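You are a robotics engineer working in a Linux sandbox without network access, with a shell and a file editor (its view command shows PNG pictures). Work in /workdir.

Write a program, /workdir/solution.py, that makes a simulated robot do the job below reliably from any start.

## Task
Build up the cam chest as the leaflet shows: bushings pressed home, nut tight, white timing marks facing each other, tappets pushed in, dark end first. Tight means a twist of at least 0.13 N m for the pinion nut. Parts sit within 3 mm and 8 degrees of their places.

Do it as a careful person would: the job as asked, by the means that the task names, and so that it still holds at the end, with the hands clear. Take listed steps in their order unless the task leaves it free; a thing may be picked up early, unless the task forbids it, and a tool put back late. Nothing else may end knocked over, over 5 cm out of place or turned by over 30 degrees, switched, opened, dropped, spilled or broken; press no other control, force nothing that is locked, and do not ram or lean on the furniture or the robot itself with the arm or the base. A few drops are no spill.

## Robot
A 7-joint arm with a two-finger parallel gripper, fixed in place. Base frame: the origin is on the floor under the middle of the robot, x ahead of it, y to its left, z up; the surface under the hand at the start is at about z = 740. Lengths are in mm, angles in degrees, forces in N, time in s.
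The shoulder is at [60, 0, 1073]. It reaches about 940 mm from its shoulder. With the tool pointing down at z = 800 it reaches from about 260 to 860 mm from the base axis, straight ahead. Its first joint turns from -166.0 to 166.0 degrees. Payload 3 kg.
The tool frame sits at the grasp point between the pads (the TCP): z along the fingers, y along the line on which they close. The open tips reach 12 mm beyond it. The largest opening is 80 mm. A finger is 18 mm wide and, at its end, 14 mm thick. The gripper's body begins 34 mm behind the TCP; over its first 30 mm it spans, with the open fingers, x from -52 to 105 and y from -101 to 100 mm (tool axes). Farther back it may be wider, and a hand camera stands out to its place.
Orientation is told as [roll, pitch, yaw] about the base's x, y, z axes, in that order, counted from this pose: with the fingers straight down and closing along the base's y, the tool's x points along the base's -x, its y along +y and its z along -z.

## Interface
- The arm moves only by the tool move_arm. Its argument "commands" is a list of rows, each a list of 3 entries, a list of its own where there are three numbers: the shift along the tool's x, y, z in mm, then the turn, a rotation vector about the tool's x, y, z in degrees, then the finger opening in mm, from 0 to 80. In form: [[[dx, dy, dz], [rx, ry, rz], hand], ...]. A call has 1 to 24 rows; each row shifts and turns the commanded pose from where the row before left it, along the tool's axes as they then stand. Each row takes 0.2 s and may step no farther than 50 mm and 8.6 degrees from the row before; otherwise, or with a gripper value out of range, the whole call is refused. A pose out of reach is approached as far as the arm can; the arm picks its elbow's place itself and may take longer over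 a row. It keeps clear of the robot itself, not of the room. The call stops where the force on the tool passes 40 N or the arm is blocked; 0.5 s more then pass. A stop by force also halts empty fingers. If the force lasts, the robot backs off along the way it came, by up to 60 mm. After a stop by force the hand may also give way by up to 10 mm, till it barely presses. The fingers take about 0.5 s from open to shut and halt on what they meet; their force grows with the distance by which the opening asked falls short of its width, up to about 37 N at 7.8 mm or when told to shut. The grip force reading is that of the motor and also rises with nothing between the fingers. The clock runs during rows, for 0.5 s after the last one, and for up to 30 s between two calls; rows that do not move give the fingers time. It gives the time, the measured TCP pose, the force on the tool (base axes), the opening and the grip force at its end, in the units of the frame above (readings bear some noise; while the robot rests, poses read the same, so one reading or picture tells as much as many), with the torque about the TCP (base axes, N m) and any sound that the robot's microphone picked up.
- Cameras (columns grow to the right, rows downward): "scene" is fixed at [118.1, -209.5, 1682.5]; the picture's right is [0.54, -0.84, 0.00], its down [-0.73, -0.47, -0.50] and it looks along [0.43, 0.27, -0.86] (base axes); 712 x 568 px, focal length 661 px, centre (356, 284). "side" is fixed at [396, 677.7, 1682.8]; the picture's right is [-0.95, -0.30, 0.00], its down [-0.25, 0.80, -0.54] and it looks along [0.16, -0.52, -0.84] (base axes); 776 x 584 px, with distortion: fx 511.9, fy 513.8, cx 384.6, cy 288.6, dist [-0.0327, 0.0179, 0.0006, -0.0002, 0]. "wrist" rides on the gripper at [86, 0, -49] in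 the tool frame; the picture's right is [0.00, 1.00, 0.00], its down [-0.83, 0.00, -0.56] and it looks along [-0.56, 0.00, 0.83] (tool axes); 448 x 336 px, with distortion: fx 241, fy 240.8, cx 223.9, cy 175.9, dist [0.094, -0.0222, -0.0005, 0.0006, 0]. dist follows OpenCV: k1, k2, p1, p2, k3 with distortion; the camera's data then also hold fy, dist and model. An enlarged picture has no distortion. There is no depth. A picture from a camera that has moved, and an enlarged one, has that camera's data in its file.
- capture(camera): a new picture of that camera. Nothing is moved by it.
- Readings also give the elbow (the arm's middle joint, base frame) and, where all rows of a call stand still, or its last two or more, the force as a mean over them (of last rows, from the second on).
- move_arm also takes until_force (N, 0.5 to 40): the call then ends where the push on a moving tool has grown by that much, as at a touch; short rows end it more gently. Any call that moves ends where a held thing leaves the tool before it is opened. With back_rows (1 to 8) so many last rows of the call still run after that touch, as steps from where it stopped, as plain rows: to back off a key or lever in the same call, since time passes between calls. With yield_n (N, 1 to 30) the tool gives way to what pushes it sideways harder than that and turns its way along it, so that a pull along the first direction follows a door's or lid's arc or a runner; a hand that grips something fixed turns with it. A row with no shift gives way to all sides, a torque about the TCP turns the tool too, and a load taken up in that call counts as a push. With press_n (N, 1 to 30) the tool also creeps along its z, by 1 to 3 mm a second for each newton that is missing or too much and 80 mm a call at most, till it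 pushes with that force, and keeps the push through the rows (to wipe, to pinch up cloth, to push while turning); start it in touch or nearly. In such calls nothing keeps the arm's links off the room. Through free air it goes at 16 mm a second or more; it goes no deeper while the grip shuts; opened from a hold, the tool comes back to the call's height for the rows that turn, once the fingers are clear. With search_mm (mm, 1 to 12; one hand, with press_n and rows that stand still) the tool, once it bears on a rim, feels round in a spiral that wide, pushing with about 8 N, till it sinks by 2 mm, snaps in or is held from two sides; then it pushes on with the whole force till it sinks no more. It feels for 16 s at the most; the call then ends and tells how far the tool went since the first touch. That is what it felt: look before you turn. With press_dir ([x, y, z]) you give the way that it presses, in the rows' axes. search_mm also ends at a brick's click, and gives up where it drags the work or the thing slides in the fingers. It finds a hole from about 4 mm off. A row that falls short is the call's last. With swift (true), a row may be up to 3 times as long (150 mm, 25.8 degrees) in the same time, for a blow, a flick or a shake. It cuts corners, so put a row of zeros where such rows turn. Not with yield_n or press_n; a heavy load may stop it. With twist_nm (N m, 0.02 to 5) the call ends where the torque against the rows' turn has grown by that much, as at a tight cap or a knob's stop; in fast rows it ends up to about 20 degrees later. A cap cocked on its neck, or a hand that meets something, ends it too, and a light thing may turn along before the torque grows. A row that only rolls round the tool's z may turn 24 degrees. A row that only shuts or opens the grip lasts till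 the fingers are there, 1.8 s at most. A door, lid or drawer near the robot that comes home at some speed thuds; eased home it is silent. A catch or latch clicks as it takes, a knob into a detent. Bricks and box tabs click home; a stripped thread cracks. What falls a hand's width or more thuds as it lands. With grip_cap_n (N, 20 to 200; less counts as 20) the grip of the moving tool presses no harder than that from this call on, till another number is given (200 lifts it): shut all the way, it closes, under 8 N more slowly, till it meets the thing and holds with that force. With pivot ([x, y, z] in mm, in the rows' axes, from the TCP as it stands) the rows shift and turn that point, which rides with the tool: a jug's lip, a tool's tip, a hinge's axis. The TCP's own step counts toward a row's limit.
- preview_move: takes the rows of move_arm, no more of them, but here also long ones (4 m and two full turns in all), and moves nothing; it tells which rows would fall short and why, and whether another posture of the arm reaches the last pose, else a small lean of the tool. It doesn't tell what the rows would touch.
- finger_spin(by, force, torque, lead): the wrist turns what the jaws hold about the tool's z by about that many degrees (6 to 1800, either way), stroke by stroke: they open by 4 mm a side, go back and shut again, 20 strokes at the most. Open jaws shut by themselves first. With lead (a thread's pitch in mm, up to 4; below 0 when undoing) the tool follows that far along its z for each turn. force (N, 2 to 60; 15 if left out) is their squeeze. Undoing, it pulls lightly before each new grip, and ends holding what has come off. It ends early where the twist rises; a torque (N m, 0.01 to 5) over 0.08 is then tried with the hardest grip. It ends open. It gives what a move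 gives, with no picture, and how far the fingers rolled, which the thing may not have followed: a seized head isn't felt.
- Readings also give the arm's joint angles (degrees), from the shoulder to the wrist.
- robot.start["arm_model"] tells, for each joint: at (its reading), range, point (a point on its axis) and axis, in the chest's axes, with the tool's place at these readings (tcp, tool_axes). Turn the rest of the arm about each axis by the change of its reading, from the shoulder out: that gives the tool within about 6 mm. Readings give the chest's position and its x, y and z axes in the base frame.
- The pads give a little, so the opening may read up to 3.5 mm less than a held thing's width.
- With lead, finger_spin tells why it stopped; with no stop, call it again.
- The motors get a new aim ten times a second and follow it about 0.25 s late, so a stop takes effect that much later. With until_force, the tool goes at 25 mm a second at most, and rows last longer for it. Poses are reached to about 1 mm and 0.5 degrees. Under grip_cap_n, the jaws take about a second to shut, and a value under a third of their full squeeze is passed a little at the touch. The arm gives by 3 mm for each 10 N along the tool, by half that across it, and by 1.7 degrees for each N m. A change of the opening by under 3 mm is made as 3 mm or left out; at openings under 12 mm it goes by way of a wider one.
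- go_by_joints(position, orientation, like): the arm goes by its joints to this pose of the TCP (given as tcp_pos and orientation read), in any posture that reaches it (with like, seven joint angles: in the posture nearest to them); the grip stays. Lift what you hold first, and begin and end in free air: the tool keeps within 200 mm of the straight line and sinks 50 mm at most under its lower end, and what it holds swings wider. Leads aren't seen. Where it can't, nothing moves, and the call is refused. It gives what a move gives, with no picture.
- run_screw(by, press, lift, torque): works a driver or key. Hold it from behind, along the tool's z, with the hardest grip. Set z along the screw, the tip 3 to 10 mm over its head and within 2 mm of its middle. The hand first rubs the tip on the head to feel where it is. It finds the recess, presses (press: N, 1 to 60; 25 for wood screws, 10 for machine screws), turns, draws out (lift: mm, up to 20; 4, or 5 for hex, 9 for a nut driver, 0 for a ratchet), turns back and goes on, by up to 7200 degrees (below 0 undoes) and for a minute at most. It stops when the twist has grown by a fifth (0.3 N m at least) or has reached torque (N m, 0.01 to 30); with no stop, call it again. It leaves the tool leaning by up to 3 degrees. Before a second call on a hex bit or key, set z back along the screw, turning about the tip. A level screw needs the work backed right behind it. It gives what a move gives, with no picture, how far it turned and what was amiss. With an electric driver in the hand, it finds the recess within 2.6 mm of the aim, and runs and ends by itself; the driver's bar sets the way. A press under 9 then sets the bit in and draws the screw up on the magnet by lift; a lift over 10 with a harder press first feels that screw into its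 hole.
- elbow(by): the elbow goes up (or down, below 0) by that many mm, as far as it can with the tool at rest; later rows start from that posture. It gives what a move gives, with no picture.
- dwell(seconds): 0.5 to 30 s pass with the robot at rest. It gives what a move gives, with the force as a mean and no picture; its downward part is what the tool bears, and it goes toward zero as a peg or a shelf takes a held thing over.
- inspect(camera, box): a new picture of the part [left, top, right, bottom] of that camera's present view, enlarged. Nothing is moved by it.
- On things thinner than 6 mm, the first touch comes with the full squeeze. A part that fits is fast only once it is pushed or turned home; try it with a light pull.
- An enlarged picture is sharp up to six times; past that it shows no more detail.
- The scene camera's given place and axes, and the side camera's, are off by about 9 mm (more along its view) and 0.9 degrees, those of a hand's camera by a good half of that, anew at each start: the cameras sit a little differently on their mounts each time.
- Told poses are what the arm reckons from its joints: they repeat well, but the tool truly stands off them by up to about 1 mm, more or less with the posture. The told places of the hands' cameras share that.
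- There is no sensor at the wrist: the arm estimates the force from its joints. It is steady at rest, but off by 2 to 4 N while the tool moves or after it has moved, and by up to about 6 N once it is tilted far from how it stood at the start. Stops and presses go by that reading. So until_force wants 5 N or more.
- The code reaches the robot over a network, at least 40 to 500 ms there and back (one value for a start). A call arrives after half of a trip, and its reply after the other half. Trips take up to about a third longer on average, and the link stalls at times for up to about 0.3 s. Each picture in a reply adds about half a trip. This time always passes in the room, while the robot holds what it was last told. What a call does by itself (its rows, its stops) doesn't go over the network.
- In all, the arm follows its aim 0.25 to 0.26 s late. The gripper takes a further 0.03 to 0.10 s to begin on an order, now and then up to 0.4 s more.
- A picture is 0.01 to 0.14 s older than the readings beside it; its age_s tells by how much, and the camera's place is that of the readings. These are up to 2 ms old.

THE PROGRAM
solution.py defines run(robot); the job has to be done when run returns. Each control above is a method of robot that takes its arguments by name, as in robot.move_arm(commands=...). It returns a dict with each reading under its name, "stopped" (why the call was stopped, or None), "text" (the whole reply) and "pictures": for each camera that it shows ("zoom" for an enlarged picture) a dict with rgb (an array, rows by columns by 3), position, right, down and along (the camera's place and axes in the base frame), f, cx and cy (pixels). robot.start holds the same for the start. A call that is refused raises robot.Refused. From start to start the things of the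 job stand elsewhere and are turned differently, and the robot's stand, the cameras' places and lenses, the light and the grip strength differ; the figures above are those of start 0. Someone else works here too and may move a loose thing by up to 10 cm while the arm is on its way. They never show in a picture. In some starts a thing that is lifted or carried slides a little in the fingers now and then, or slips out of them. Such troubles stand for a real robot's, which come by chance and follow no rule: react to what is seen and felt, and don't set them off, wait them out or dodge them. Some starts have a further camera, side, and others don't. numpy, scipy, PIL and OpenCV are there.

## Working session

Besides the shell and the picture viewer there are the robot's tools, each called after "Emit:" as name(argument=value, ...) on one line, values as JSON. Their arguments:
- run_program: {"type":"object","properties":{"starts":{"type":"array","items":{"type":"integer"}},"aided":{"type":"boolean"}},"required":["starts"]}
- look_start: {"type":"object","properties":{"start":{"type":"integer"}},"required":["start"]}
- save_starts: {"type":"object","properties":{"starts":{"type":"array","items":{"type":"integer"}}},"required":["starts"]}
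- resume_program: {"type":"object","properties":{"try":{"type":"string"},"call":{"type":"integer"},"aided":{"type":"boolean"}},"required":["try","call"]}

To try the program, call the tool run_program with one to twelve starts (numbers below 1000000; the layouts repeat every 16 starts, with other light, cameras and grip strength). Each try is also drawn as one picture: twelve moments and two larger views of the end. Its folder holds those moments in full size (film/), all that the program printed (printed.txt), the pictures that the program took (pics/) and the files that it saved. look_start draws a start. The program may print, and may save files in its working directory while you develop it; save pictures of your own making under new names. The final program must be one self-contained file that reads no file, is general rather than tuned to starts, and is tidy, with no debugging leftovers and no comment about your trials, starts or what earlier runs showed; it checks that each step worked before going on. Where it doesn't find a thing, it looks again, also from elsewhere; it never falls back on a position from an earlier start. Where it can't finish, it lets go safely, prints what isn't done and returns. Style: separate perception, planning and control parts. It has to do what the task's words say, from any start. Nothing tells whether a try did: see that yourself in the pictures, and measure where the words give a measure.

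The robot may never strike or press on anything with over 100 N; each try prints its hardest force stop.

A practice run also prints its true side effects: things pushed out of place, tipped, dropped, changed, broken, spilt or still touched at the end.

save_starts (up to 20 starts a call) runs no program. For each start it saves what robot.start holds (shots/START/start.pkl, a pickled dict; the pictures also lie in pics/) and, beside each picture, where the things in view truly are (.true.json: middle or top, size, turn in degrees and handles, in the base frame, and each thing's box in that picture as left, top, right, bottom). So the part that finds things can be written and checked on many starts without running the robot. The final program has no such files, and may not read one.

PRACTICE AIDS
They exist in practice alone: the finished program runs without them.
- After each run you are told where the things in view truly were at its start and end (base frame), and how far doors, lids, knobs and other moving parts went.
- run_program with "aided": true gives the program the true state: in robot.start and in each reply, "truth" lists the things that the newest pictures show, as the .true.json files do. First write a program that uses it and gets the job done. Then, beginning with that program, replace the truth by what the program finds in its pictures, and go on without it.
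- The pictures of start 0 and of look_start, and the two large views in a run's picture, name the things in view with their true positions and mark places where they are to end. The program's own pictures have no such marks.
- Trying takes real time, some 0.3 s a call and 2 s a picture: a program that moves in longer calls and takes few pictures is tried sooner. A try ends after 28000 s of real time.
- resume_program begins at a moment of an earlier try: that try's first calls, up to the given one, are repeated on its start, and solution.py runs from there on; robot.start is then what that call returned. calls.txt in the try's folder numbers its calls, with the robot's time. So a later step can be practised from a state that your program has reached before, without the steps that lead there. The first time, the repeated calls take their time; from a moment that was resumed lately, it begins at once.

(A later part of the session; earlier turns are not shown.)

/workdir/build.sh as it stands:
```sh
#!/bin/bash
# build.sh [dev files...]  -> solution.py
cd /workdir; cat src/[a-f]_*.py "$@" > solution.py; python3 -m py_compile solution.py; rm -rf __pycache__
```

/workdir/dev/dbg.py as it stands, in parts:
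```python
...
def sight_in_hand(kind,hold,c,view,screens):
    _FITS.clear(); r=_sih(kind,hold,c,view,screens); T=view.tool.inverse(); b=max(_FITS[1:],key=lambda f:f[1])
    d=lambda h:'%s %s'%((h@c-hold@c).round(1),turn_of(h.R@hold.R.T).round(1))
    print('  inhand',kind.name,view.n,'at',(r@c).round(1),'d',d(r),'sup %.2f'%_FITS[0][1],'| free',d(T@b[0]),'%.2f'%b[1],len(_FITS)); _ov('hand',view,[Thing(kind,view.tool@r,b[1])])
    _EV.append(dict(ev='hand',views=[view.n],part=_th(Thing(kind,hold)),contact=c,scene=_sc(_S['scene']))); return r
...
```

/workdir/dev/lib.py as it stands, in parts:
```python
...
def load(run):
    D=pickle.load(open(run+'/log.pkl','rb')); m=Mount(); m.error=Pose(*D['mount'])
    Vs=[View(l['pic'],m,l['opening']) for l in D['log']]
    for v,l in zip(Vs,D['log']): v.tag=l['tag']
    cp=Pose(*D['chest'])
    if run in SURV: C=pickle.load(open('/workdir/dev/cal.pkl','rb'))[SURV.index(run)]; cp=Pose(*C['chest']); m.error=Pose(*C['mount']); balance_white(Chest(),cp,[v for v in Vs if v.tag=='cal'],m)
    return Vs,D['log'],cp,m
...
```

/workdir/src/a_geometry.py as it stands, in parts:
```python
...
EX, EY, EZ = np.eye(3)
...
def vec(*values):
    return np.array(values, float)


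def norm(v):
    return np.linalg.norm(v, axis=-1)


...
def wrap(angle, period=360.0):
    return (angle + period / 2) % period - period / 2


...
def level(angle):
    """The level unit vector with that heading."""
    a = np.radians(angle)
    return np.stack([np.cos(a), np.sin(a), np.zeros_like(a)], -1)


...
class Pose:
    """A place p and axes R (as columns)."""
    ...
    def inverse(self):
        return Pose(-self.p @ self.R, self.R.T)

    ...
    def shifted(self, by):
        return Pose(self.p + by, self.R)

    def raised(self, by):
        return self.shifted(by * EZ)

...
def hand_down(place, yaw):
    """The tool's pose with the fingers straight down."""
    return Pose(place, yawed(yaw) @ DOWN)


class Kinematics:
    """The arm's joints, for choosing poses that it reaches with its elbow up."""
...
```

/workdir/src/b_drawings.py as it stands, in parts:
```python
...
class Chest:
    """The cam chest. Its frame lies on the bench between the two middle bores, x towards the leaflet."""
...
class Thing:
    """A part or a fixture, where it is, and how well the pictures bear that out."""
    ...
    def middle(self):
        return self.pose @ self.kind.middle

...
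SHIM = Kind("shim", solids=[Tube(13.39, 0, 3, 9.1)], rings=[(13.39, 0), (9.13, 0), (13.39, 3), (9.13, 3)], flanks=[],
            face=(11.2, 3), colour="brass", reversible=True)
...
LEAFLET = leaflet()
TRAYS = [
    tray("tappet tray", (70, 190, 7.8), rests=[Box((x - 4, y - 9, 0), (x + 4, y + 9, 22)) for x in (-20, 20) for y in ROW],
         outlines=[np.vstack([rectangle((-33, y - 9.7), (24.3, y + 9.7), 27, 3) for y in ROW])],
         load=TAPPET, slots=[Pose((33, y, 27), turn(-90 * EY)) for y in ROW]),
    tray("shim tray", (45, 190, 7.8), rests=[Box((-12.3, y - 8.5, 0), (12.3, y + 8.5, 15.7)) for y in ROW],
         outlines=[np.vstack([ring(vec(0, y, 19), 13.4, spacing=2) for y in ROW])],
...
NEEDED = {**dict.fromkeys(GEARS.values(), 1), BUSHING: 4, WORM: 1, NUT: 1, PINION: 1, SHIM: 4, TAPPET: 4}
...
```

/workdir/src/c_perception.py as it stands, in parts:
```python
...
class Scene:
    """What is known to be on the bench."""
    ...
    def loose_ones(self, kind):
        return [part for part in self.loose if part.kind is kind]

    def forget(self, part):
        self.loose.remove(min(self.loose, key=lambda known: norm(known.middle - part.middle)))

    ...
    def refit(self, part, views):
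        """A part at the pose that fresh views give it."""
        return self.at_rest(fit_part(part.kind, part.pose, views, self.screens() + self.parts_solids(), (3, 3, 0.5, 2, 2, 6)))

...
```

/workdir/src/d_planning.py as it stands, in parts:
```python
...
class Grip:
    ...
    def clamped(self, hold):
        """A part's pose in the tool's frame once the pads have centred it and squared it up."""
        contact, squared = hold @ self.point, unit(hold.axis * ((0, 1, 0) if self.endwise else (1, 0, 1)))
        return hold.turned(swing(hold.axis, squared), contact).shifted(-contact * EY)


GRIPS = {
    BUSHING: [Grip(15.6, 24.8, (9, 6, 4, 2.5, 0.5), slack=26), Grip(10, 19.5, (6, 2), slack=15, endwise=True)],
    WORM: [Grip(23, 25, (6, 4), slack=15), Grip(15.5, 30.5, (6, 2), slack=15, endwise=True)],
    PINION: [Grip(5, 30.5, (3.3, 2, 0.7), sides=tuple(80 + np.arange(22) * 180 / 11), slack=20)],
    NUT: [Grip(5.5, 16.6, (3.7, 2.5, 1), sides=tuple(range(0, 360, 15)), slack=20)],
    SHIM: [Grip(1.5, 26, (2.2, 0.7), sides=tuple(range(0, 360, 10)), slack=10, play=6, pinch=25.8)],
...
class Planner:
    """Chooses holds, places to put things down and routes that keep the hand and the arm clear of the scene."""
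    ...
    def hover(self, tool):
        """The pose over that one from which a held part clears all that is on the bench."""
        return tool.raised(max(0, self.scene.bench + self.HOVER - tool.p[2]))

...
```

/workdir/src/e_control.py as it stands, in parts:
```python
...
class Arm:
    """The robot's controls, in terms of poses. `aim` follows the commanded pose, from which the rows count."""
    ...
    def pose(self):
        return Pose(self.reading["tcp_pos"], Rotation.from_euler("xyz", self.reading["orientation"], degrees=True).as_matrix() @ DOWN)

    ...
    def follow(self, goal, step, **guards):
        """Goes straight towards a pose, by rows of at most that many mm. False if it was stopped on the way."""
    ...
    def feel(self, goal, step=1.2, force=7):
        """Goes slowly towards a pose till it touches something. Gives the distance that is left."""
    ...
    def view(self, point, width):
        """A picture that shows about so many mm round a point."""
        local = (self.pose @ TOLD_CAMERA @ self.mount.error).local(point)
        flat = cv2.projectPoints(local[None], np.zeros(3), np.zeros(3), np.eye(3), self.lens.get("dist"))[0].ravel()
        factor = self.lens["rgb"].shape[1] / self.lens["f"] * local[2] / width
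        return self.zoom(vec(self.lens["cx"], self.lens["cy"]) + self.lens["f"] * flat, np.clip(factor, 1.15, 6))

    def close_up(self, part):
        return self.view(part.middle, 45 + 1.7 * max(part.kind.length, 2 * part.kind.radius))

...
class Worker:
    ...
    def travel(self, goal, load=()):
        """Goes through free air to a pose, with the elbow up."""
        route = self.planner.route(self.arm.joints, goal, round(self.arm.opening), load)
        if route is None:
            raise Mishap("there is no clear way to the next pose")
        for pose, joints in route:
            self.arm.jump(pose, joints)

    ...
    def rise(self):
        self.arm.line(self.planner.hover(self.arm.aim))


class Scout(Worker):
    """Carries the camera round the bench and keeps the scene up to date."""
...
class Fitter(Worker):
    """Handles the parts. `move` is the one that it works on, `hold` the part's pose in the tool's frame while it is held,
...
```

Emit:
run_program(starts=[1,3,6,12], aided=true)

```text
start 1: the program ran to its end; ended at 1222 s after 601 calls; force stops 0; side effects: none; picture: runs/011_start1/film.png
truly, at the start (base frame, mm): red cam gear middle [794.0, 343.0, 776.0], turned -145.0 degrees; yellow cam gear middle [556.0, 488.0, 776.0], turned -129.0 degrees; green cam gear middle [488.0, 51.0, 776.0], turned 120.0 degrees; blue cam gear middle [363.0, 390.0, 776.0], turned -128.0 degrees; oil pump worm middle [724.0, -41.0, 755.0], turned 129.0 degrees; pinion gear middle [804.0, -279.0, 745.0], turned -39.0 degrees; tappet middle [464.0, -180.0, 768.0], turned -104.0 degrees; brass shim middle [572.0, -202.0, 757.0], turned -101.0 degrees; tappet middle [452.0, -225.0, 768.0], turned -104.0 degrees; brass shim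 middle [563.0, -247.0, 757.0], turned -101.0 degrees; tappet middle [441.0, -269.0, 768.0], turned -104.0 degrees; brass shim middle [555.0, -292.0, 757.0], turned -101.0 degrees; tappet middle [429.0, -314.0, 768.0], turned -104.0 degrees; brass shim middle [546.0, -338.0, 757.0], turned -101.0 degrees; bronze bushing middle [432.0, 314.0, 750.0], turned -54.0 degrees; bronze bushing middle [668.0, 388.0, 758.0], turned 142.0 degrees
truly, at the end (base frame, mm): red cam gear middle [601.0, 99.0, 807.0], turned -90.0 degrees; yellow cam gear middle [580.0, 48.0, 807.0], turned -89.0 degrees; green cam gear middle [580.0, -8.0, 807.0], turned -90.0 degrees; blue cam gear middle [601.0, -59.0, 807.0], turned -90.0 degrees; oil pump worm middle [621.0, 41.0, 795.0], turned -80.0 degrees; pinion gear middle [621.0, 41.0, 816.0], turned -93.0 degrees; tappet middle [464.0, -180.0, 768.0], turned -104.0 degrees; brass shim middle [601.0, 99.0, 823.0], turned -110.0 degrees; tappet middle [452.0, -225.0, 768.0], turned -104.0 degrees; brass shim middle [581.0, 48.0, 823.0], turned -50.0 degrees; tappet middle [441.0, -269.0, 768.0], turned -104.0 degrees; brass shim middle [557.0, -290.0, 757.0], turned -101.0 degrees; tappet middle [429.0, -314.0, 768.0], turned -104.0 degrees; brass shim middle [547.0, -338.0, 757.0], turned -101.0 degrees; bronze bushing middle [580.0, 48.0, 778.0], turned -34.0 degrees; bronze bushing middle [580.0, -8.0, 778.0], turned 151.0 degrees

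start 3: the program ran to its end; ended at 475 s after 332 calls; force stops 0; side effects: none; picture: runs/011_start3/film.png
truly, at the start (base frame, mm): red cam gear middle [675.0, 283.0, 776.0], turned -174.0 degrees; yellow cam gear middle [470.0, 99.0, 763.0], turned 154.0 degrees; green cam gear middle [795.0, 396.0, 776.0], turned 105.0 degrees; blue cam gear middle [352.0, 101.0, 776.0], turned 63.0 degrees; oil pump worm middle [429.0, -188.0, 755.0], turned -96.0 degrees; pinion gear middle [746.0, -269.0, 745.0], turned 15.0 degrees; tappet middle [536.0, -216.0, 768.0], turned -94.0 degrees; brass shim middle [616.0, -186.0, 757.0], turned -90.0 degrees; tappet middle [532.0, -262.0, 768.0], turned -94.0 degrees; brass shim middle [616.0, -232.0, 757.0], turned -90.0 degrees; tappet middle [529.0, -308.0, 768.0], turned -94.0 degrees; brass shim middle [616.0, -278.0, 757.0], turned -90.0 degrees; tappet middle [526.0, -354.0, 768.0], turned -94.0 degrees; brass shim middle [616.0, -324.0, 757.0], turned -90.0 degrees; bronze bushing middle [720.0, 202.0, 750.0], turned 83.0 degrees; bronze bushing middle [406.0, 387.0, 750.0], turned 158.0 degrees
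truly, at the end (base frame, mm): red cam gear middle [675.0, 283.0, 776.0], turned -174.0 degrees; yellow cam gear middle [470.0, 99.0, 763.0], turned 154.0 degrees; green cam gear middle [795.0, 396.0, 776.0], turned 105.0 degrees; blue cam gear middle [352.0, 101.0, 776.0], turned 63.0 degrees; oil pump worm middle [621.0, 41.0, 795.0], turned 44.0 degrees; pinion gear middle [622.0, 40.0, 816.0], turned -90.0 degrees; tappet middle [536.0, -216.0, 768.0], turned -94.0 degrees; brass shim middle [616.0, -186.0, 757.0], turned -90.0 degrees; tappet middle [532.0, -262.0, 768.0], turned -94.0 degrees; brass shim middle [616.0, -232.0, 757.0], turned -90.0 degrees; tappet middle [529.0, -308.0, 768.0], turned -94.0 degrees; brass shim middle [616.0, -278.0, 757.0], turned -90.0 degrees; tappet middle [526.0, -354.0, 768.0], turned -94.0 degrees; brass shim middle [616.0, -324.0, 757.0], turned -90.0 degrees; bronze bushing middle [580.0, 48.0, 778.0], turned -86.0 degrees; bronze bushing middle [601.0, 99.0, 778.0], turned -77.0 degrees

start 6: the program ran to its end; ended at 969 s after 551 calls; force stops 0; side effects: none; picture: runs/011_start6/film.png
truly, at the start (base frame, mm): red cam gear middle [517.0, -409.0, 772.0], turned -73.0 degrees; yellow cam gear middle [465.0, -209.0, 763.0], turned 73.0 degrees; green cam gear middle [261.0, -298.0, 776.0], turned 148.0 degrees; blue cam gear middle [223.0, -431.0, 776.0], turned 88.0 degrees; oil pump worm middle [283.0, -842.0, 755.0], turned -133.0 degrees; pinion gear middle [77.0, -419.0, 745.0], turned -140.0 degrees; tappet middle [176.0, -581.0, 768.0], turned -135.0 degrees; brass shim middle [233.0, -638.0, 757.0], turned -135.0 degrees; tappet middle [144.0, -613.0, 768.0], turned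 -135.0 degrees; brass shim middle [201.0, -670.0, 757.0], turned -135.0 degrees; tappet middle [111.0, -646.0, 768.0], turned -135.0 degrees; brass shim middle [168.0, -703.0, 757.0], turned -135.0 degrees; tappet middle [78.0, -678.0, 768.0], turned -135.0 degrees; brass shim middle [136.0, -735.0, 757.0], turned -135.0 degrees; bronze bushing middle [615.0, -86.0, 750.0], turned -38.0 degrees; bronze bushing middle [667.0, -365.0, 750.0], turned -22.0 degrees
truly, at the end (base frame, mm): red cam gear middle [425.0, -426.0, 807.0], turned -137.0 degrees; yellow cam gear middle [373.0, -447.0, 807.0], turned -134.0 degrees; green cam gear middle [334.0, -486.0, 807.0], turned -136.0 degrees; blue cam gear middle [312.0, -538.0, 807.0], turned -135.0 degrees; oil pump worm middle [397.0, -482.0, 795.0], turned 35.0 degrees; pinion gear middle [397.0, -482.0, 816.0], turned -140.0 degrees; tappet middle [176.0, -581.0, 768.0], turned -135.0 degrees; brass shim middle [425.0, -426.0, 823.0], turned -142.0 degrees; tappet middle [144.0, -613.0, 768.0], turned -135.0 degrees; brass shim middle [373.0, -447.0, 823.0], turned -79.0 degrees; tappet middle [111.0, -646.0, 768.0], turned -135.0 degrees; brass shim middle [334.0, -486.0, 823.0], turned -58.0 degrees; tappet middle [78.0, -678.0, 768.0], turned -135.0 degrees; brass shim middle [137.0, -727.0, 755.0], turned -139.0 degrees; bronze bushing middle [373.0, -447.0, 778.0], turned 27.0 degrees; bronze bushing middle [334.0, -486.0, 778.0], turned -117.0 degrees

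start 12: the program ran to its end; ended at 1630 s after 925 calls; force stops 0; side effects: none; picture: runs/011_start12/film.png
truly, at the start (base frame, mm): red cam gear middle [484.0, 76.0, 776.0], turned -37.0 degrees; yellow cam gear middle [431.0, 280.0, 776.0], turned -10.0 degrees; green cam gear middle [718.0, 208.0, 776.0], turned -101.0 degrees; blue cam gear middle [454.0, -170.0, 776.0], turned 86.0 degrees; oil pump worm middle [464.0, -10.0, 755.0], turned 19.0 degrees; pinion gear middle [418.0, -351.0, 745.0], turned 4.0 degrees; tappet middle [518.0, -256.0, 768.0], turned -90.0 degrees; brass shim middle [600.0, -277.0, 757.0], turned -87.0 degrees; tappet middle [518.0, -302.0, 768.0], turned -90.0 degrees; brass shim middle [602.0, -323.0, 757.0], turned -87.0 degrees; tappet middle [519.0, -348.0, 768.0], turned -90.0 degrees; brass shim middle [604.0, -368.0, 757.0], turned -87.0 degrees; tappet middle [519.0, -394.0, 768.0], turned -90.0 degrees; brass shim middle [607.0, -414.0, 757.0], turned -87.0 degrees; bronze bushing middle [460.0, 167.0, 750.0], turned -125.0 degrees; bronze bushing middle [693.0, 120.0, 750.0], turned 10.0 degrees
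truly, at the end (base frame, mm): red cam gear middle [601.0, -1.0, 807.0], turned -90.0 degrees; yellow cam gear middle [580.0, -52.0, 807.0], turned -88.0 degrees; green cam gear middle [580.0, -108.0, 807.0], turned -92.0 degrees; blue cam gear middle [601.0, -160.0, 807.0], turned -90.0 degrees; oil pump worm middle [621.0, -60.0, 795.0], turned 129.0 degrees; pinion gear middle [622.0, -60.0, 816.0], turned -98.0 degrees; tappet middle [518.0, -256.0, 768.0], turned -90.0 degrees; brass shim middle [601.0, -1.0, 823.0], turned -100.0 degrees; tappet middle [518.0, -302.0, 768.0], turned -90.0 degrees; brass shim middle [580.0, -52.0, 823.0], turned -50.0 degrees; tappet middle [519.0, -348.0, 768.0], turned -90.0 degrees; brass shim middle [580.0, -108.0, 823.0], turned -88.0 degrees; tappet middle [519.0, -394.0, 768.0], turned -90.0 degrees; brass shim middle [606.0, -418.0, 757.0], turned -87.0 degrees; bronze bushing middle [601.0, -1.0, 778.0], turned -65.0 degrees; bronze bushing middle [580.0, -108.0, 778.0], turned -80.0 degrees
```

```bash
cd /workdir && for r in runs/011*; do echo $r; tail -3 $r/out.txt | cut -c1-300; done
```

```text
runs/011_start1
Stopped, as the green shim has been tried too often. Not done: green shim, blue shim, red tappet, yellow tappet, green tappet, blue tappet.
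FINISHED
real 1383 cpu 93 clock 1222
runs/011_start12
Stopped, as the blue shim has been tried too often. Not done: blue shim, red tappet, yellow tappet, green tappet, blue tappet.
FINISHED
real 1839 cpu 119 clock 1630
runs/011_start3
Stopped, as no pinion can be reached. Not done: pinion, nut, yellow cam gear, red cam gear, green cam gear, blue cam gear, red shim, yellow shim, green shim, blue shim, red tappet, yellow tappet, green tappet, blue tappet.
FINISHED
real 576 cpu 115 clock 473
runs/011_start6
Stopped, as no shim can be reached. Not done: blue shim, red tappet, yellow tappet, green tappet, blue tappet.
FINISHED
real 1126 cpu 117 clock 968
```

```bash
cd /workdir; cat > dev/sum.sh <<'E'
#!/bin/bash
# mishaps of runs
for r in /workdir/runs/$1*; do echo "== $(basename $r) $(tail -1 $r/out.txt)"; grep -nv "^ \|^STEP\|^FINISHED\|^real" $r/out.txt | cut -c1-${2:-130}; grep -n "HOME False" $r/out.txt | cut -c1-130; done
E
chmod +x dev/sum.sh; dev/sum.sh 011; grep -h "tighten_nut" runs/011_start1/out.txt | cut -c1-900 | sed 's/clock.*chest axes//' 
```

```text
== 011_start1 real 1383 cpu 93 clock 1222
364:yellow shim: the shim slipped out of the fingers
409:green shim: the shim slipped out of the fingers
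428:green shim: the arm was stopped: stopped in row 1: the held thing left the tool; the commanded pose is now the measured one
447:green shim: the arm was stopped: stopped in row 1: the held thing left the tool; the commanded pose is now the measured one
466:green shim: the arm was stopped: stopped in row 1: the held thing left the tool; the commanded pose is now the measured one
485:green shim: the arm was stopped: stopped in row 1: the held thing left the tool; the commanded pose is now the measured one
505:green shim: the arm was stopped: stopped in row 1: the held thing left the tool; the commanded pose is now the measured one
530:green shim: the arm was stopped: stopped in row 1: the held thing left the tool; the commanded pose is now the measured one
549:green shim: the arm was stopped: stopped in row 1: the held thing left the tool; the commanded pose is now the measured one
568:green shim: the arm was stopped: stopped in row 1: the held thing left the tool; the commanded pose is now the measured one
578:Stopped, as the green shim has been tried too often. Not done: green shim, blue shim, red tappet, yellow tappet, green tappet,
== 011_start12 real 1839 cpu 119 clock 1630
352:yellow shim: the shim slipped out of the fingers
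489:yellow shim: the shim doesn't go in
517:yellow shim: the shim slipped out of the fingers
539:yellow shim: the shim slipped out of the fingers
561:yellow shim: the shim slipped out of the fingers
583:yellow shim: the shim slipped out of the fingers
628:green shim: the shim slipped out of the fingers
647:green shim: the arm was stopped: stopped in row 1: the held thing left the tool; the commanded pose is now the measured one
666:green shim: the arm was stopped: stopped in row 1: the held thing left the tool; the commanded pose is now the measured one
685:green shim: the arm was stopped: stopped in row 1: the held thing left the tool; the commanded pose is now the measured one
704:green shim: the arm was stopped: stopped in row 1: the held thing left the tool; the commanded pose is now the measured one
746:blue shim: the arm was stopped: stopped in row 1: the held thing left the tool; the commanded pose is now the measured one
765:blue shim: the arm was stopped: stopped in row 1: the held thing left the tool; the commanded pose is now the measured one
784:blue shim: the arm was stopped: stopped in row 1: the held thing left the tool; the commanded pose is now the measured one
804:blue shim: the arm was stopped: stopped in row 1: the held thing left the tool; the commanded pose is now the measured one
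829:blue shim: the arm was stopped: stopped in row 1: the held thing left the tool; the commanded pose is now the measured one
848:blue shim: the arm was stopped: stopped in row 1: the held thing left the tool; the commanded pose is now the measured one
867:blue shim: the arm was stopped: stopped in row 1: the held thing left the tool; the commanded pose is now the measured one
886:blue shim: the arm was stopped: stopped in row 1: the held thing left the tool; the commanded pose is now the measured one
905:blue shim: the arm was stopped: stopped in row 1: the held thing left the tool; the commanded pose is now the measured one
915:Stopped, as the blue shim has been tried too often. Not done: blue shim, red tappet, yellow tappet, green tappet, blue tappet.
== 011_start3 real 576 cpu 115 clock 473
119:blue bushing: the arm was stopped: stopped in row 6: the held thing left the tool; the commanded pose is now the measured one
204:pinion: it isn't seen in its place
226:Stopped, as no pinion can be reached. Not done: pinion, nut, yellow cam gear, red cam gear, green cam gear, blue cam gear, red
201:  HOME False pinion [118] [ 0.14 -0.04  0.42] [  0.    0.2 -32.2] 0.53
203:  HOME False pinion [] [0. 0. 0.] [0. 0. 0.] 0.00
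== 011_start6 real 1126 cpu 117 clock 968
30:red bushing: the bushing isn't where it was
258:yellow cam gear: there is no clear way to the next pose
307:red cam gear: the arm was stopped: stopped in row 3: the held thing left the tool; the commanded pose is now the measured one
396:red shim: the shim slipped out of the fingers
441:yellow shim: the shim slipped out of the fingers
478:green shim: the shim isn't where it was
515:blue shim: the shim isn't where it was
526:Stopped, as no shim can be reached. Not done: blue shim, red tappet, yellow tappet, green tappet, blue tappet.
    #277 427s tighten_nut/spin [720, 0.2, 1.25] [620.9  40.7 841.3] e None F [0.1, 0.3, 0.6] op 27.7 0.0 fingers rolled=720.0 strokes=5 : [[1.0, 0.0, 0.0], [0.0, 1.0, 0.0], [0.0, 0.0, 1.0]]; fingers rolled: 720.0; strokes: 5 
    #278 428s tighten_nut/feel [7] [621.8  40.9 835.4] e [ 0.2  0.1 -0.5] F [0.2, 1.1, -0.6] op 27.7 0.1  
    #279 496s tighten_nut/spin [900, 0.2, 0.1] [621.5  40.7 833.6] e None F [-0.2, -0.2, 0.0] op 27.6 0.0 fingers rolled=836.0 strokes=9 : [[1.0, 0.0, 0.0], [0.0, 1.0, 0.0], [0.0, 0.0, 1.0]]; fingers rolled: 836.0; strokes: 9 
    #280 497s tighten_nut/feel [7] [621.4  40.4 836.1] e [-0.2 -0.4  0.2] F [-0.5, 1.2, -0.5] op 27.6 0.0  
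    #281 566s tighten_nut/spin [900, 0.2, 0.1] [621.7  39.8 834.7] e None F [1.0, -0.8, 0.3] op 29.7 0.1 fingers rolled=689.0 strokes=9 : [[1.0, 0.0, 0.0], [0.0, 1.0, 0.0], [0.0, 0.0, 1.0]]; fingers rolled: 689.0; strokes: 9; stopped: the twist at the wrist rose to the torque asked for 
    #282 567s tighten_nut/feel [7] [621.3  40.8 835.8] e [-0.3  0.  -0.1] F [0.7, 0.1, -0.5] op 29.7 0.0  
    #283 638s tighten_nut/spin [900, 0.2, 0.1] [621.2  40.2 836.9] e None F [-0.9, 0.3, -0.5] op 28.0 0.1 fingers rolled=781.0 strokes=7 : [[1.0, 0.0, 0.0], [0.0, 1.0, 0.0], [0.0, 0.0, 1.0]]; fingers rolled: 781.0; strokes: 7; stopped: the twist at the wrist rose to the torque asked for 
    #284 639s tighten_nut/feel [7] [622.   40.9 835.7] e [ 0.4  0.1 -0.2] F [0.0, -0.5, -0.7] op 28.0 0.0  
    #285 705s tighten_nut/spin [900, 0.2, 0.1] [621.4  40.3 837.2] e None F [-0.2, 0.2, 0.8] op 27.6 0.0 fingers rolled=720.0 strokes=8 : [[1.0, 0.0, 0.0], [0.0, 1.0, 0.0], [0.0, 0.0, 1.0]]; fingers rolled: 720.0; strokes: 8; stopped: the twist at the wrist rose to the torque asked for 
    #286 706s tighten_nut/feel [7] [621.5  40.4 836.1] e [-0.1 -0.4  0.2] F [-0.2, -0.2, 0.6] op 27.6 0.1  
    #287 750s tighten_nut/spin [900, 0.2, 0.1] [621.3  40.2 836.5] e None F [-0.9, -0.1, 0.9] op 27.4 0.0 fingers rolled=360.0 strokes=6 : [[1.0, 0.0, 0.0], [0.0, 1.0, 0.0], [0.0, 0.0, 1.0]]; fingers rolled: 360.0; strokes: 6; stopped: the twist at the wrist rose to the torque asked for 
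```

```bash
cd /workdir; cat > dev/lg.sh <<'E'
#!/bin/bash
# lg.sh RUN from to
sed -n "$2,$3p" /workdir/runs/$1/out.txt | sed -E 's/ +/ /g; s/\[ /[/g; s/, /,/g; s/; the commanded pose.*//; s/clock:.*strokes: [0-9]+//; s/=the force on the tool cha.*//' | cut -c1-${4:-170}
E
chmod +x dev/lg.sh; for s in 6 12; do grep -h "tighten_nut/spin" runs/011_start$s/out.txt | sed -E 's/clock:.*strokes: [0-9]+//; s/e None.* op/op/' | cut -c1-200; done; dev/lg.sh 011_start1 330 366
```

```text
    #289 438s tighten_nut/spin [720, 0.2, 1.25] [ 397.2 -481.8  840.8] op 30.5 0.2 fingers rolled=720.0 strokes=5  
    #291 504s tighten_nut/spin [900, 0.2, 0.1] [ 397.2 -481.4  833.3] op 27.4 0.1 fingers rolled=782.0 strokes=8  
    #293 552s tighten_nut/spin [900, 0.2, 0.1] [ 397.2 -481.4  834.3] op 29.7 0.0 fingers rolled=604.0 strokes=5 ; stopped: the twist at the wrist rose to the torque asked for 
    #295 572s tighten_nut/spin [900, 0.2, 0.1] [ 396.9 -481.5  835.6] op 27.7 0.1 fingers rolled=1.0 strokes=2 ; stopped: the twist at the wrist rose to the torque asked for 
    #271 446s tighten_nut/spin [720, 0.2, 1.25] [621.4 -59.5 840.3] op 26.6 0.1 fingers rolled=720.0 strokes=5  
    #273 512s tighten_nut/spin [900, 0.2, 0.1] [621.2 -59.3 833.2] op 27.7 0.1 fingers rolled=728.0 strokes=7  
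    #275 574s tighten_nut/spin [900, 0.2, 0.1] [621.  -59.6 834.8] op 30.4 0.1 fingers rolled=634.0 strokes=7 ; stopped: the twist at the wrist rose to the torque asked for 
    #277 585s tighten_nut/spin [900, 0.2, 0.1] [621.3 -59.5 835.5] op 27.0 0.1 fingers rolled=2.0 strokes=2 ; stopped: the twist at the wrist rose to the torque asked for 
 #369 875s pick/travel [572.1 -201.4 940.3] e [-0. 0.3 -0.1] F [-0.7,0.4,-0.2] op 23.5 0.1 
 #370 876s pick/set_opening [572.2 -201.4 940.3] e [0.1 0.2 -0.1] F [-0.7,0.3,-0.2] op 31.5 0.0 
 refit shim [148] d [0.01 -0.12 -0.09] [-0. -0. -0.] sup 0.87
 #372 878s pick [572.6 -201.7 794.8] e [0.5 -0. -0.6] F [-0.1,-0.6,-0.2] op 31.5 0.0 
 refit shim [149] d [-0.23 0.25 -0.02] [0. -0. 0.] sup 0.74
 refit shim [148,149] d [-0.04 -0.17 0.22] [-0. 0. -0.] sup 0.76
 #374 881s pick/feel [7] [571.5 -201.8 767.3] e [-0.6 0. -0.3] F [0.0,0.9,-0.1] op 31.5 0.0 
 #375 882s pick/set_opening [571.3 -202. 767.2] e [-0.6 -0.2 -0.3] F [-0.2,0.0,0.7] op 25.9 1.7 
 #376 883s pick [571.8 -201.8 789.4] e [0. 0.1 -0. ] F [-0.2,-1.1,-1.0] op 25.8 0.6 
 #377 885s pick/set_opening [571.8 -201.8 789.3] e [0. 0.1 -0.1] F [-0.2,-0.9,-0.9] op 24.8 28.7 
 #378 886s pick/rise [571.6 -201.6 940.3] e [-0.2 0.2 -0.1] F [0.3,-0.4,-0.8] op 24.8 28.3 
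 inhand shim 150 at [-0.3 0. 10.6] d [0. 0. 1.2] [0. -4.3 0. ] sup 0.35 | free [0.4 0. 1.9] [0. 0.7 -0. ] 0.77 10
 #380 889s slide_in/offer/carry/travel [601.4 100.2 940.6] e [-0.4 0.2 0.2] F [-0.4,-0.2,-0.6] op 24.8 29.0 
 #381 890s slide_in/offer [602.1 99.9 884. ] e [0.3 -0.1 -0. ] F [-1.0,1.3,0.3] op 24.8 28.3 
 inhand shim 151 at [-0.4 0. 11.5] d [-0. 0. 0.9] [0. 4.6 0. ] sup 0.74 | free [0.4 0. 0.7] [0. 5.2 -0. ] 0.74 10
 #383 892s slide_in/offer/feel [10] [601.6 98.6 859.7] e [0.1 -0.5 -0.2] F [-0.4,-0.7,0.4] op 24.8 28.4 
 #384 896s slide_in/ease_in/feel [7] [601.6 99.1 838.2] e [0.1 -0. -0.7] F [-0.3,1.0,0.8] op 24.8 28.2 
 inhand shim 152 at [-0.4 0.1 11.5] d [-0. 0. 0.] [0. 0.3 -0. ] sup 0.81 | free [-0.2 0. 0.1] [0. 0.1 0. ] 0.81 10
 #386 898s release/set_opening [601.5 99.1 838.2] e [-0. -0. -0.6] F [-0.3,0.9,1.1] op 31.8 0.0 
 #387 899s release [601.2 99. 862.7] e [-0.4 -0.1 0.1] F [0.3,-0.4,0.1] op 31.8 0.1 
 #388 900s rise [601.4 99. 939.8] e [-0.1 -0.1 -0.6] F [-0.6,-0.2,-1.0] op 31.8 0.0 
 HOME True shim [153] [0. -0.05 -0.93] [0. -0. 0.] 0.81
STEP yellow shim cpu 75
 plan shim(-16,-267,17 t0 0.63) 1s ('shim','picktilt 0','lean 0','bite 2.2','final')
 #390 903s pick/travel [562.7 -247.3 940.3] e [-0.8 -0.5 -0.1] F [-0.7,-1.0,0.7] op 31.8 0.2 
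 refit shim [154] d [-0. -0.19 -0.09] [-0. -0. -0.] sup 0.86
 #392 905s pick [564.2 -247.3 796. ] e [0.7 -0.5 0.8] F [0.3,-0.4,0.6] op 31.8 0.1 
 refit shim [155] d [-0.51 0.4 -0.03] [0. -0. -0.] sup 0.70
 refit shim [154,155] d [-0.16 -0.24 0.32] [-0. -0. 0.] sup 0.67
 #394 908s pick/feel [7] [563.8 -246.7 768. ] e [0.4 0.4 0.5] F [-0.2,-0.5,0.7] op 31.8 0.1 
 #395 909s pick/set_opening [563.7 -246.7 767.9] e [0.2 0.3 0.2] F [-0.5,-0.5,0.7] op 26.0 0.1 
 #396 910s pick [563.1 -246.5 789.1] e [-0.4 0.4 -0.6] F [-0.5,-0.1,-0.8] op 25.8 0.1 
 #397 911s pick/set_opening [563.2 -246.6 789.3] e [-0.2 0.2 -0.3] F [-0.3,-0.1,-0.8] op 0.0 23.8 
 #398 913s pick/rise [563.1 -246.7 940.5] e [-0.3 0.1 0.1] F [-1.4,0.3,-0.9] op 0.0 22.7 
yellow shim: the shim slipped out of the fingers
 #399 914s back_out [563.2 -246.7 941. ] e [-0.1 0. 0.6] F [-1.1,0.5,-0.5] op 0.0 23.4 
 #400 915s back_out/set_opening [563.2 -246.7 940.9] e [-0.1 0. 0.3] F [-1.1,0.6,-0.5] op 6.0 0.0 
```

```bash
cd /workdir && dev/lg.sh 011_start1 396 430
```

```text
 HOME True shim [164] [0.01 -0.01 -1.54] [0. -0. 0.] 0.86
STEP green shim cpu 79
 plan shim(-25,-312,16 t0 0.65) 1s ('shim','picktilt 0','lean 0','bite 2.2','final')
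 #431 963s pick/travel [555.2 -292.6 940.3] e [0.1 -0.5 -0.1] F [0.1,0.2,0.3] op 31.9 0.0 
 refit shim [165] d [0.55 -0.51 -0.08] [-0. 0. -0.] sup 0.87
 #433 965s pick [555. -292.5 795.6] e [-0.1 -0.4 0.4] F [0.2,-0.1,0.3] op 31.9 0.1 
 refit shim [166] d [0.01 -0.25 -0.07] [-0. -0. 0.] sup 0.70
 refit shim [165,166] d [0.44 -0.52 0.05] [-0. 0. -0.] sup 0.74
 #435 968s pick/feel [7] [557.1 -292.4 767.8] e [1.6 0.2 0.6] F [-0.8,-0.5,-0.2] op 31.9 0.0 
 #436 968s pick/set_opening [556.2 -292.3 767.8] e [0.3 0.3 0.4] F [-0.2,-0.5,0.2] op 26.0 0.4 
 #437 970s pick [556. -292.3 789.7] e [0. 0.2 0.2] F [-1.0,0.6,-1.4] op 25.9 0.0 
 #438 971s pick/set_opening [556.1 -292.4 789.7] e [0.1 0. 0.2] F [-0.9,0.6,-1.3] op 0.0 23.0 
 #439 973s pick/rise [556.3 -292.3 940.1] e [0.3 0.1 -0.3] F [-0.9,-0.2,-0.6] op 0.0 23.3 
green shim: the shim slipped out of the fingers
 #440 974s back_out [556.4 -292.3 939.9] e [0.3 0.1 -0.4] F [-0.8,-0.1,-0.4] op 0.0 23.7 
 #441 975s back_out/set_opening [556.4 -292.3 939.8] e [0.2 0.1 -0.4] F [-0.9,0.0,-0.2] op 6.0 0.0 
 #442 976s back_out [556.1 -292.1 964.3] e [-0.1 0.3 0.2] F [-0.1,-0.5,-0.5] op 6.0 0.0 
 #443 977s back_out/rise [556. -292.1 964.1] e [-0.2 0.2 -0.1] F [-0.1,-0.5,-0.3] op 6.0 0.1 
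 #444 978s search/look_round/set_opening [556. -292.1 964.1] e [-0.1 0.1 -0. ] F [-0.2,-0.6,-0.2] op 79.9 0.1 
 #445 979s search/look_round/travel [556. -347.9 919.3] e [0.3 -0.5 0.9] F [-0.4,-1.3,-0.2] op 79.9 0.1 
 #447 985s search/look_round/travel [556.9 -237.9 918.5] e [0.1 0.2 0.1] F [-0.5,-0.7,0.1] op 79.9 0.0 
 #449 988s search/look_round/travel [501.6 -292.9 918.8] e [-0. -0.7 0.4] F [-0.1,-0.9,-0.6] op 79.9 0.1 
 stock [167] 3 1s shim(-24,-312,17 t0 0.68) | doubt
 plan shim(-24,-312,17 t0 0.68) 0s ('shim','picktilt 0','lean 0','bite 2.2','final')
 #451 991s pick/travel [556.8 -292.5 940.5] e [0.5 0.2 0.1] F [-0.4,-0.4,0.2] op 79.9 0.1 
 #452 992s pick/set_opening [556.7 -292.8 940.3] e [0.3 -0.2 -0.1] F [-0.2,-0.9,-0.9] op 31.9 0.0 
 refit shim [170] d [0.05 -0.17 0.01] [-0. -0. -0.] sup 0.75
 #454 994s pick [556.3 -292.9 795.8] e [0. -0.2 0.4] F [0.3,-0.1,-0.4] op 31.9 0.0 
 refit shim [171] d [0.19 -0.16 -0.04] [0. 0. 0.] sup 0.70
 refit shim [170,171] d [0.07 -0.15 0.06] [-0. -0. 0.] sup 0.73
 #456 996s pick/feel [7] [556.2 -293. 768.1] e [-0.1 -0.2 0.7] F [-1.7,-1.0,-0.4] op 31.9 0.0 
 #457 998s pick/set_opening [556.1 -293. 768.1] e [-0.2 -0.1 0.5] F [-1.7,-1.0,-0.3] op 25.9 28.6 stopped in row 1=the held thing left the tool
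green shim: the arm was stopped: stopped in row 1: the held thing left the tool
 #458 999s back_out [556.1 -293. 768.1] e [0. 0. 0.] F [-1.7,-1.1,-0.5] op 25.9 28.8 
 #459 1000s back_out/set_opening [556.1 -293. 768.1] e [0. 0. 0.] F [-1.8,-1.0,-0.3] op 31.9 0.0 
```

```bash
cd /workdir; cat > dev/x0.py <<'E'

def restore(robot,run,call=0):
    import pickle,glob
    D=pickle.load(open(glob.glob(f'/workdir/runs/{run}')[0]+'/log.pkl','rb'))
    e=[e for e in D['ev'] if e['ev']=='plan' and e['call']>=call][0]['scene']
    K={k.name:k for k in [*NEEDED,LEAFLET,*TRAYS]}
    sc=Scene(Thing(Chest(),Pose(*e['chest']))); sc.fixtures,sc.loose,sc.fitted=([Thing(K[t[0]],Pose(t[1],t[2]),t[3]) for t in e[k]] for k in('fix','loose','fitted'))
    arm=Arm(robot); arm.mount.error=Pose(*D['mount']); arm.mount.white=D['white']; _S['scene']=sc
    P=Planner(Kinematics(robot.start),sc)
    return arm,sc,P,Scout(arm,P),Fitter(arm,P)
E
cat > dev/x_shim.py <<'E'

def run(robot):
    arm,sc,P,scout,F=restore(robot,'011_start1')
    tray=[f for f in sc.fixtures if f.kind.load is SHIM][0]
    S=sorted(sc.loose_ones(SHIM),key=lambda p:p.middle[1]); sh=S[0]; sc.forget(sh)
    print('shim z',[p.middle[2] for p in S],sc.bench)
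    yaw=wrap(tray.pose.yaw,180); z0=sc.bench+17.3
    def truth():
        r=robot.capture(camera='wrist'); return [(t['name'],t.get('middle')) for t in r['truth'] if 'shim' in t['name'] or 'tray' in t['name'] or 'rack' in t['name']]
    def mv(g,step=30): arm.follow(g,step)
    def op(o): arm.asked_opening=float(o); arm.follow(arm.aim,30); arm.follow(arm.aim,30)
    for name,dy,bites in (('along',0,(5,3.7,2.5,1.5,.7,0)),('across',90,(.7,1.2,1.7,2.2,3,4))):
        F.travel(P.hover(hand_down(sh.middle,yaw+dy))); op(32)
        for b in bites:
            T=hand_down(vec(*sh.middle[:2],z0+12-b),yaw+dy); mv(T.raised(25)); 
            sh=sc.refit(sh,[arm.close_up(sh)]); T=hand_down(vec(*sh.middle[:2],z0+12-b),yaw+dy)
            arm.feel(T,3); op(0); z=arm.pose.p[2]; o1=arm.opening; hold=GRIPS[SHIM][0].clamped(arm.pose.inverse()@sh.pose)
            mv(T.raised(7),3); v=arm.close_up(Thing(SHIM,arm.pose@hold)); h=sight_in_hand(SHIM,hold,1.5*EZ,v,[])
            print('RES',name,b,'real bite %.1f'%(z0+12-z),'op',o1,arm.opening,'inhand',(h@(1.5*EZ)).round(1),v.n,truth())
            mv(T.raised(.3),2); op(32)
        mv(T.raised(25)); F.rise()
    # pedestal
    F.travel(P.hover(hand_down(sh.middle,yaw))); T=hand_down(vec(*sh.middle[:2],z0+8),yaw); mv(T.raised(25)); arm.feel(T,3); op(0); mv(T.raised(40))
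    U=T.shifted(70*level(yaw)).raised(-12); mv(U.raised(52)); arm.feel(U,4); op(40); F.rise()
    c=min((tray.pose@s for s in tray.kind.slots),key=lambda p:norm(p.p-sh.middle)).p
    for dy in (0,90):
        T=hand_down(vec(*c[:2],z0+6),yaw+dy); F.travel(P.hover(T)); op(32); mv(T.raised(25)); arm.view(c,60); arm.feel(T,3); op(0); print('RES pedestal',dy,arm.opening); arm.view(c,60); op(32)
        for up in ((3,3.5,4,4.5,5) if dy else ()):
            mv(T.raised(up+3),3); arm.feel(T.raised(up)); op(0); print('RES pedestal bite %.1f'%(z0+12-arm.pose.p[2]),arm.opening); op(32)
        F.rise()
E
./build.sh dev/x0.py dev/x_shim.py dev/dbg.py; python3 -c "
import json;print(json.load(open('/workdir/shots/1/pics/000_scene.true.json')))" | cut -c1-500
```

```text
{'time_s': 0.0, 'things': [{'name': 'red cam gear', 'centre': [794.0, 343.0, 776.0], 'size': [59.0, 59.0, 72.0], 'yaw': -145.0, 'tilt': 0, 'foot_top_z': [740.0, 812.0], 'box': [89, 336, 134, 380]}, {'name': 'yellow cam gear', 'centre': [556.0, 488.0, 776.0], 'size': [59.0, 59.0, 72.0], 'yaw': -129.0, 'tilt': 0, 'foot_top_z': [740.0, 812.0], 'box': [167, 459, 220, 511]}, {'name': 'green cam gear', 'centre': [488.0, 51.0, 776.0], 'size': [59.0, 59.0, 72.0], 'yaw': 120.0, 'tilt': 0, 'foot_top_z': [
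```

Emit:
run_program(starts=[1], aided=true)

```text
start 1: the program ran to its end; ended at 215 s after 207 calls; force stops 0; side effects: none; picture: runs/012_start1/film.png
truly, at the start (base frame, mm): red cam gear middle [794.0, 343.0, 776.0], turned -145.0 degrees; yellow cam gear middle [556.0, 488.0, 776.0], turned -129.0 degrees; green cam gear middle [488.0, 51.0, 776.0], turned 120.0 degrees; blue cam gear middle [363.0, 390.0, 776.0], turned -128.0 degrees; oil pump worm middle [724.0, -41.0, 755.0], turned 129.0 degrees; pinion gear middle [804.0, -279.0, 745.0], turned -39.0 degrees; tappet middle [464.0, -180.0, 768.0], turned -104.0 degrees; brass shim middle [572.0, -202.0, 757.0], turned -101.0 degrees; tappet middle [452.0, -225.0, 768.0], turned -104.0 degrees; brass shim middle [563.0, -247.0, 757.0], turned -101.0 degrees; tappet middle [441.0, -269.0, 768.0], turned -104.0 degrees; brass shim middle [555.0, -292.0, 757.0], turned -101.0 degrees; tappet middle [429.0, -314.0, 768.0], turned -104.0 degrees; brass shim middle [546.0, -338.0, 757.0], turned -101.0 degrees; bronze bushing middle [432.0, 314.0, 750.0], turned -54.0 degrees; bronze bushing middle [668.0, 388.0, 758.0], turned 142.0 degrees
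truly, at the end (base frame, mm): red cam gear middle [794.0, 343.0, 776.0], turned -145.0 degrees; yellow cam gear middle [556.0, 488.0, 776.0], turned -129.0 degrees; green cam gear middle [488.0, 51.0, 776.0], turned 120.0 degrees; blue cam gear middle [363.0, 390.0, 776.0], turned -128.0 degrees; oil pump worm middle [724.0, -41.0, 755.0], turned 129.0 degrees; pinion gear middle [804.0, -279.0, 745.0], turned -39.0 degrees; tappet middle [464.0, -180.0, 768.0], turned -104.0 degrees; brass shim middle [568.0, -202.0, 757.0], turned -105.0 degrees; tappet middle [452.0, -225.0, 768.0], turned -104.0 degrees; brass shim middle [557.0, -247.0, 757.0], turned -103.0 degrees; tappet middle [441.0, -269.0, 768.0], turned -104.0 degrees; brass shim middle [577.0, -283.0, 741.0], turned -106.0 degrees; tappet middle [429.0, -314.0, 768.0], turned -104.0 degrees; brass shim middle [614.0, -350.0, 741.0], turned -100.0 degrees; bronze bushing middle [432.0, 314.0, 750.0], turned -54.0 degrees; bronze bushing middle [668.0, 388.0, 758.0], turned 142.0 degrees
```

```bash
cd /workdir && grep -v "^ " runs/012_start1/out.txt | sed "s/'brass shim', //g" | cut -c1-230
```

```text
shim z [np.float64(757.3254213732391), np.float64(757.3666599628924), np.float64(757.418101011266), np.float64(757.5531609884688)] 740.4086326458122
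RES along 5 real bite 4.6 op 25.9 25.9 inhand [0.1 0.  7.3] 1 [(None), (None), (None), (None)]
RES along 3.7 real bite 4.4 op 25.9 25.9 inhand [0.5 0.  8. ] 3 [(None), (None), (None), (None)]
RES along 2.5 real bite 2.6 op 25.9 25.9 inhand [-0.2  0.   9.3] 5 [(None), (None), (None), (None)]
RES along 1.5 real bite 1.8 op 25.9 25.9 inhand [ 0.1  0.  10.6] 7 [(None), (None), (None), (None)]
RES along 0.7 real bite 0.8 op 25.8 25.8 inhand [-0.4  0.  11.2] 9 [(None), (None), (None), (None)]
RES along 0 real bite 0.1 op 25.8 25.8 inhand [-0.3  0.  11.9] 11 [(None), (None), (None), (None)]
RES across 0.7 real bite 1.1 op 24.8 24.8 inhand [-0.3  0.  11.1] 13 [(None), (None), (None), (None)]
RES across 1.2 real bite 1.2 op 24.8 24.8 inhand [-0.2  0.  10.6] 15 [(None), (None), (None), (None)]
RES across 1.7 real bite 1.3 op 24.8 24.8 inhand [ 0.4  0.  10.7] 17 [(None), (None), (None), (None)]
RES across 2.2 real bite 1.3 op 24.9 24.8 inhand [ 0.8  0.  10.8] 19 [(None), (None), (None), (None)]
RES across 3 real bite 3.1 op 25.2 25.2 inhand [0.1 0.  8.8] 21 [(None), (None), (None), (None)]
RES across 4 real bite 4.3 op 25.2 25.2 inhand [0.2 0.  7.9] 23 [(None), (None), (None), (None)]
RES pedestal 0 16.9
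RES pedestal 90 25.1
RES pedestal bite 3.0 24.9
RES pedestal bite 1.0 0.0
RES pedestal bite 1.5 0.0
RES pedestal bite 1.3 0.0
RES pedestal bite 1.3 0.0
FINISHED
real 232 cpu 3 clock 215
```

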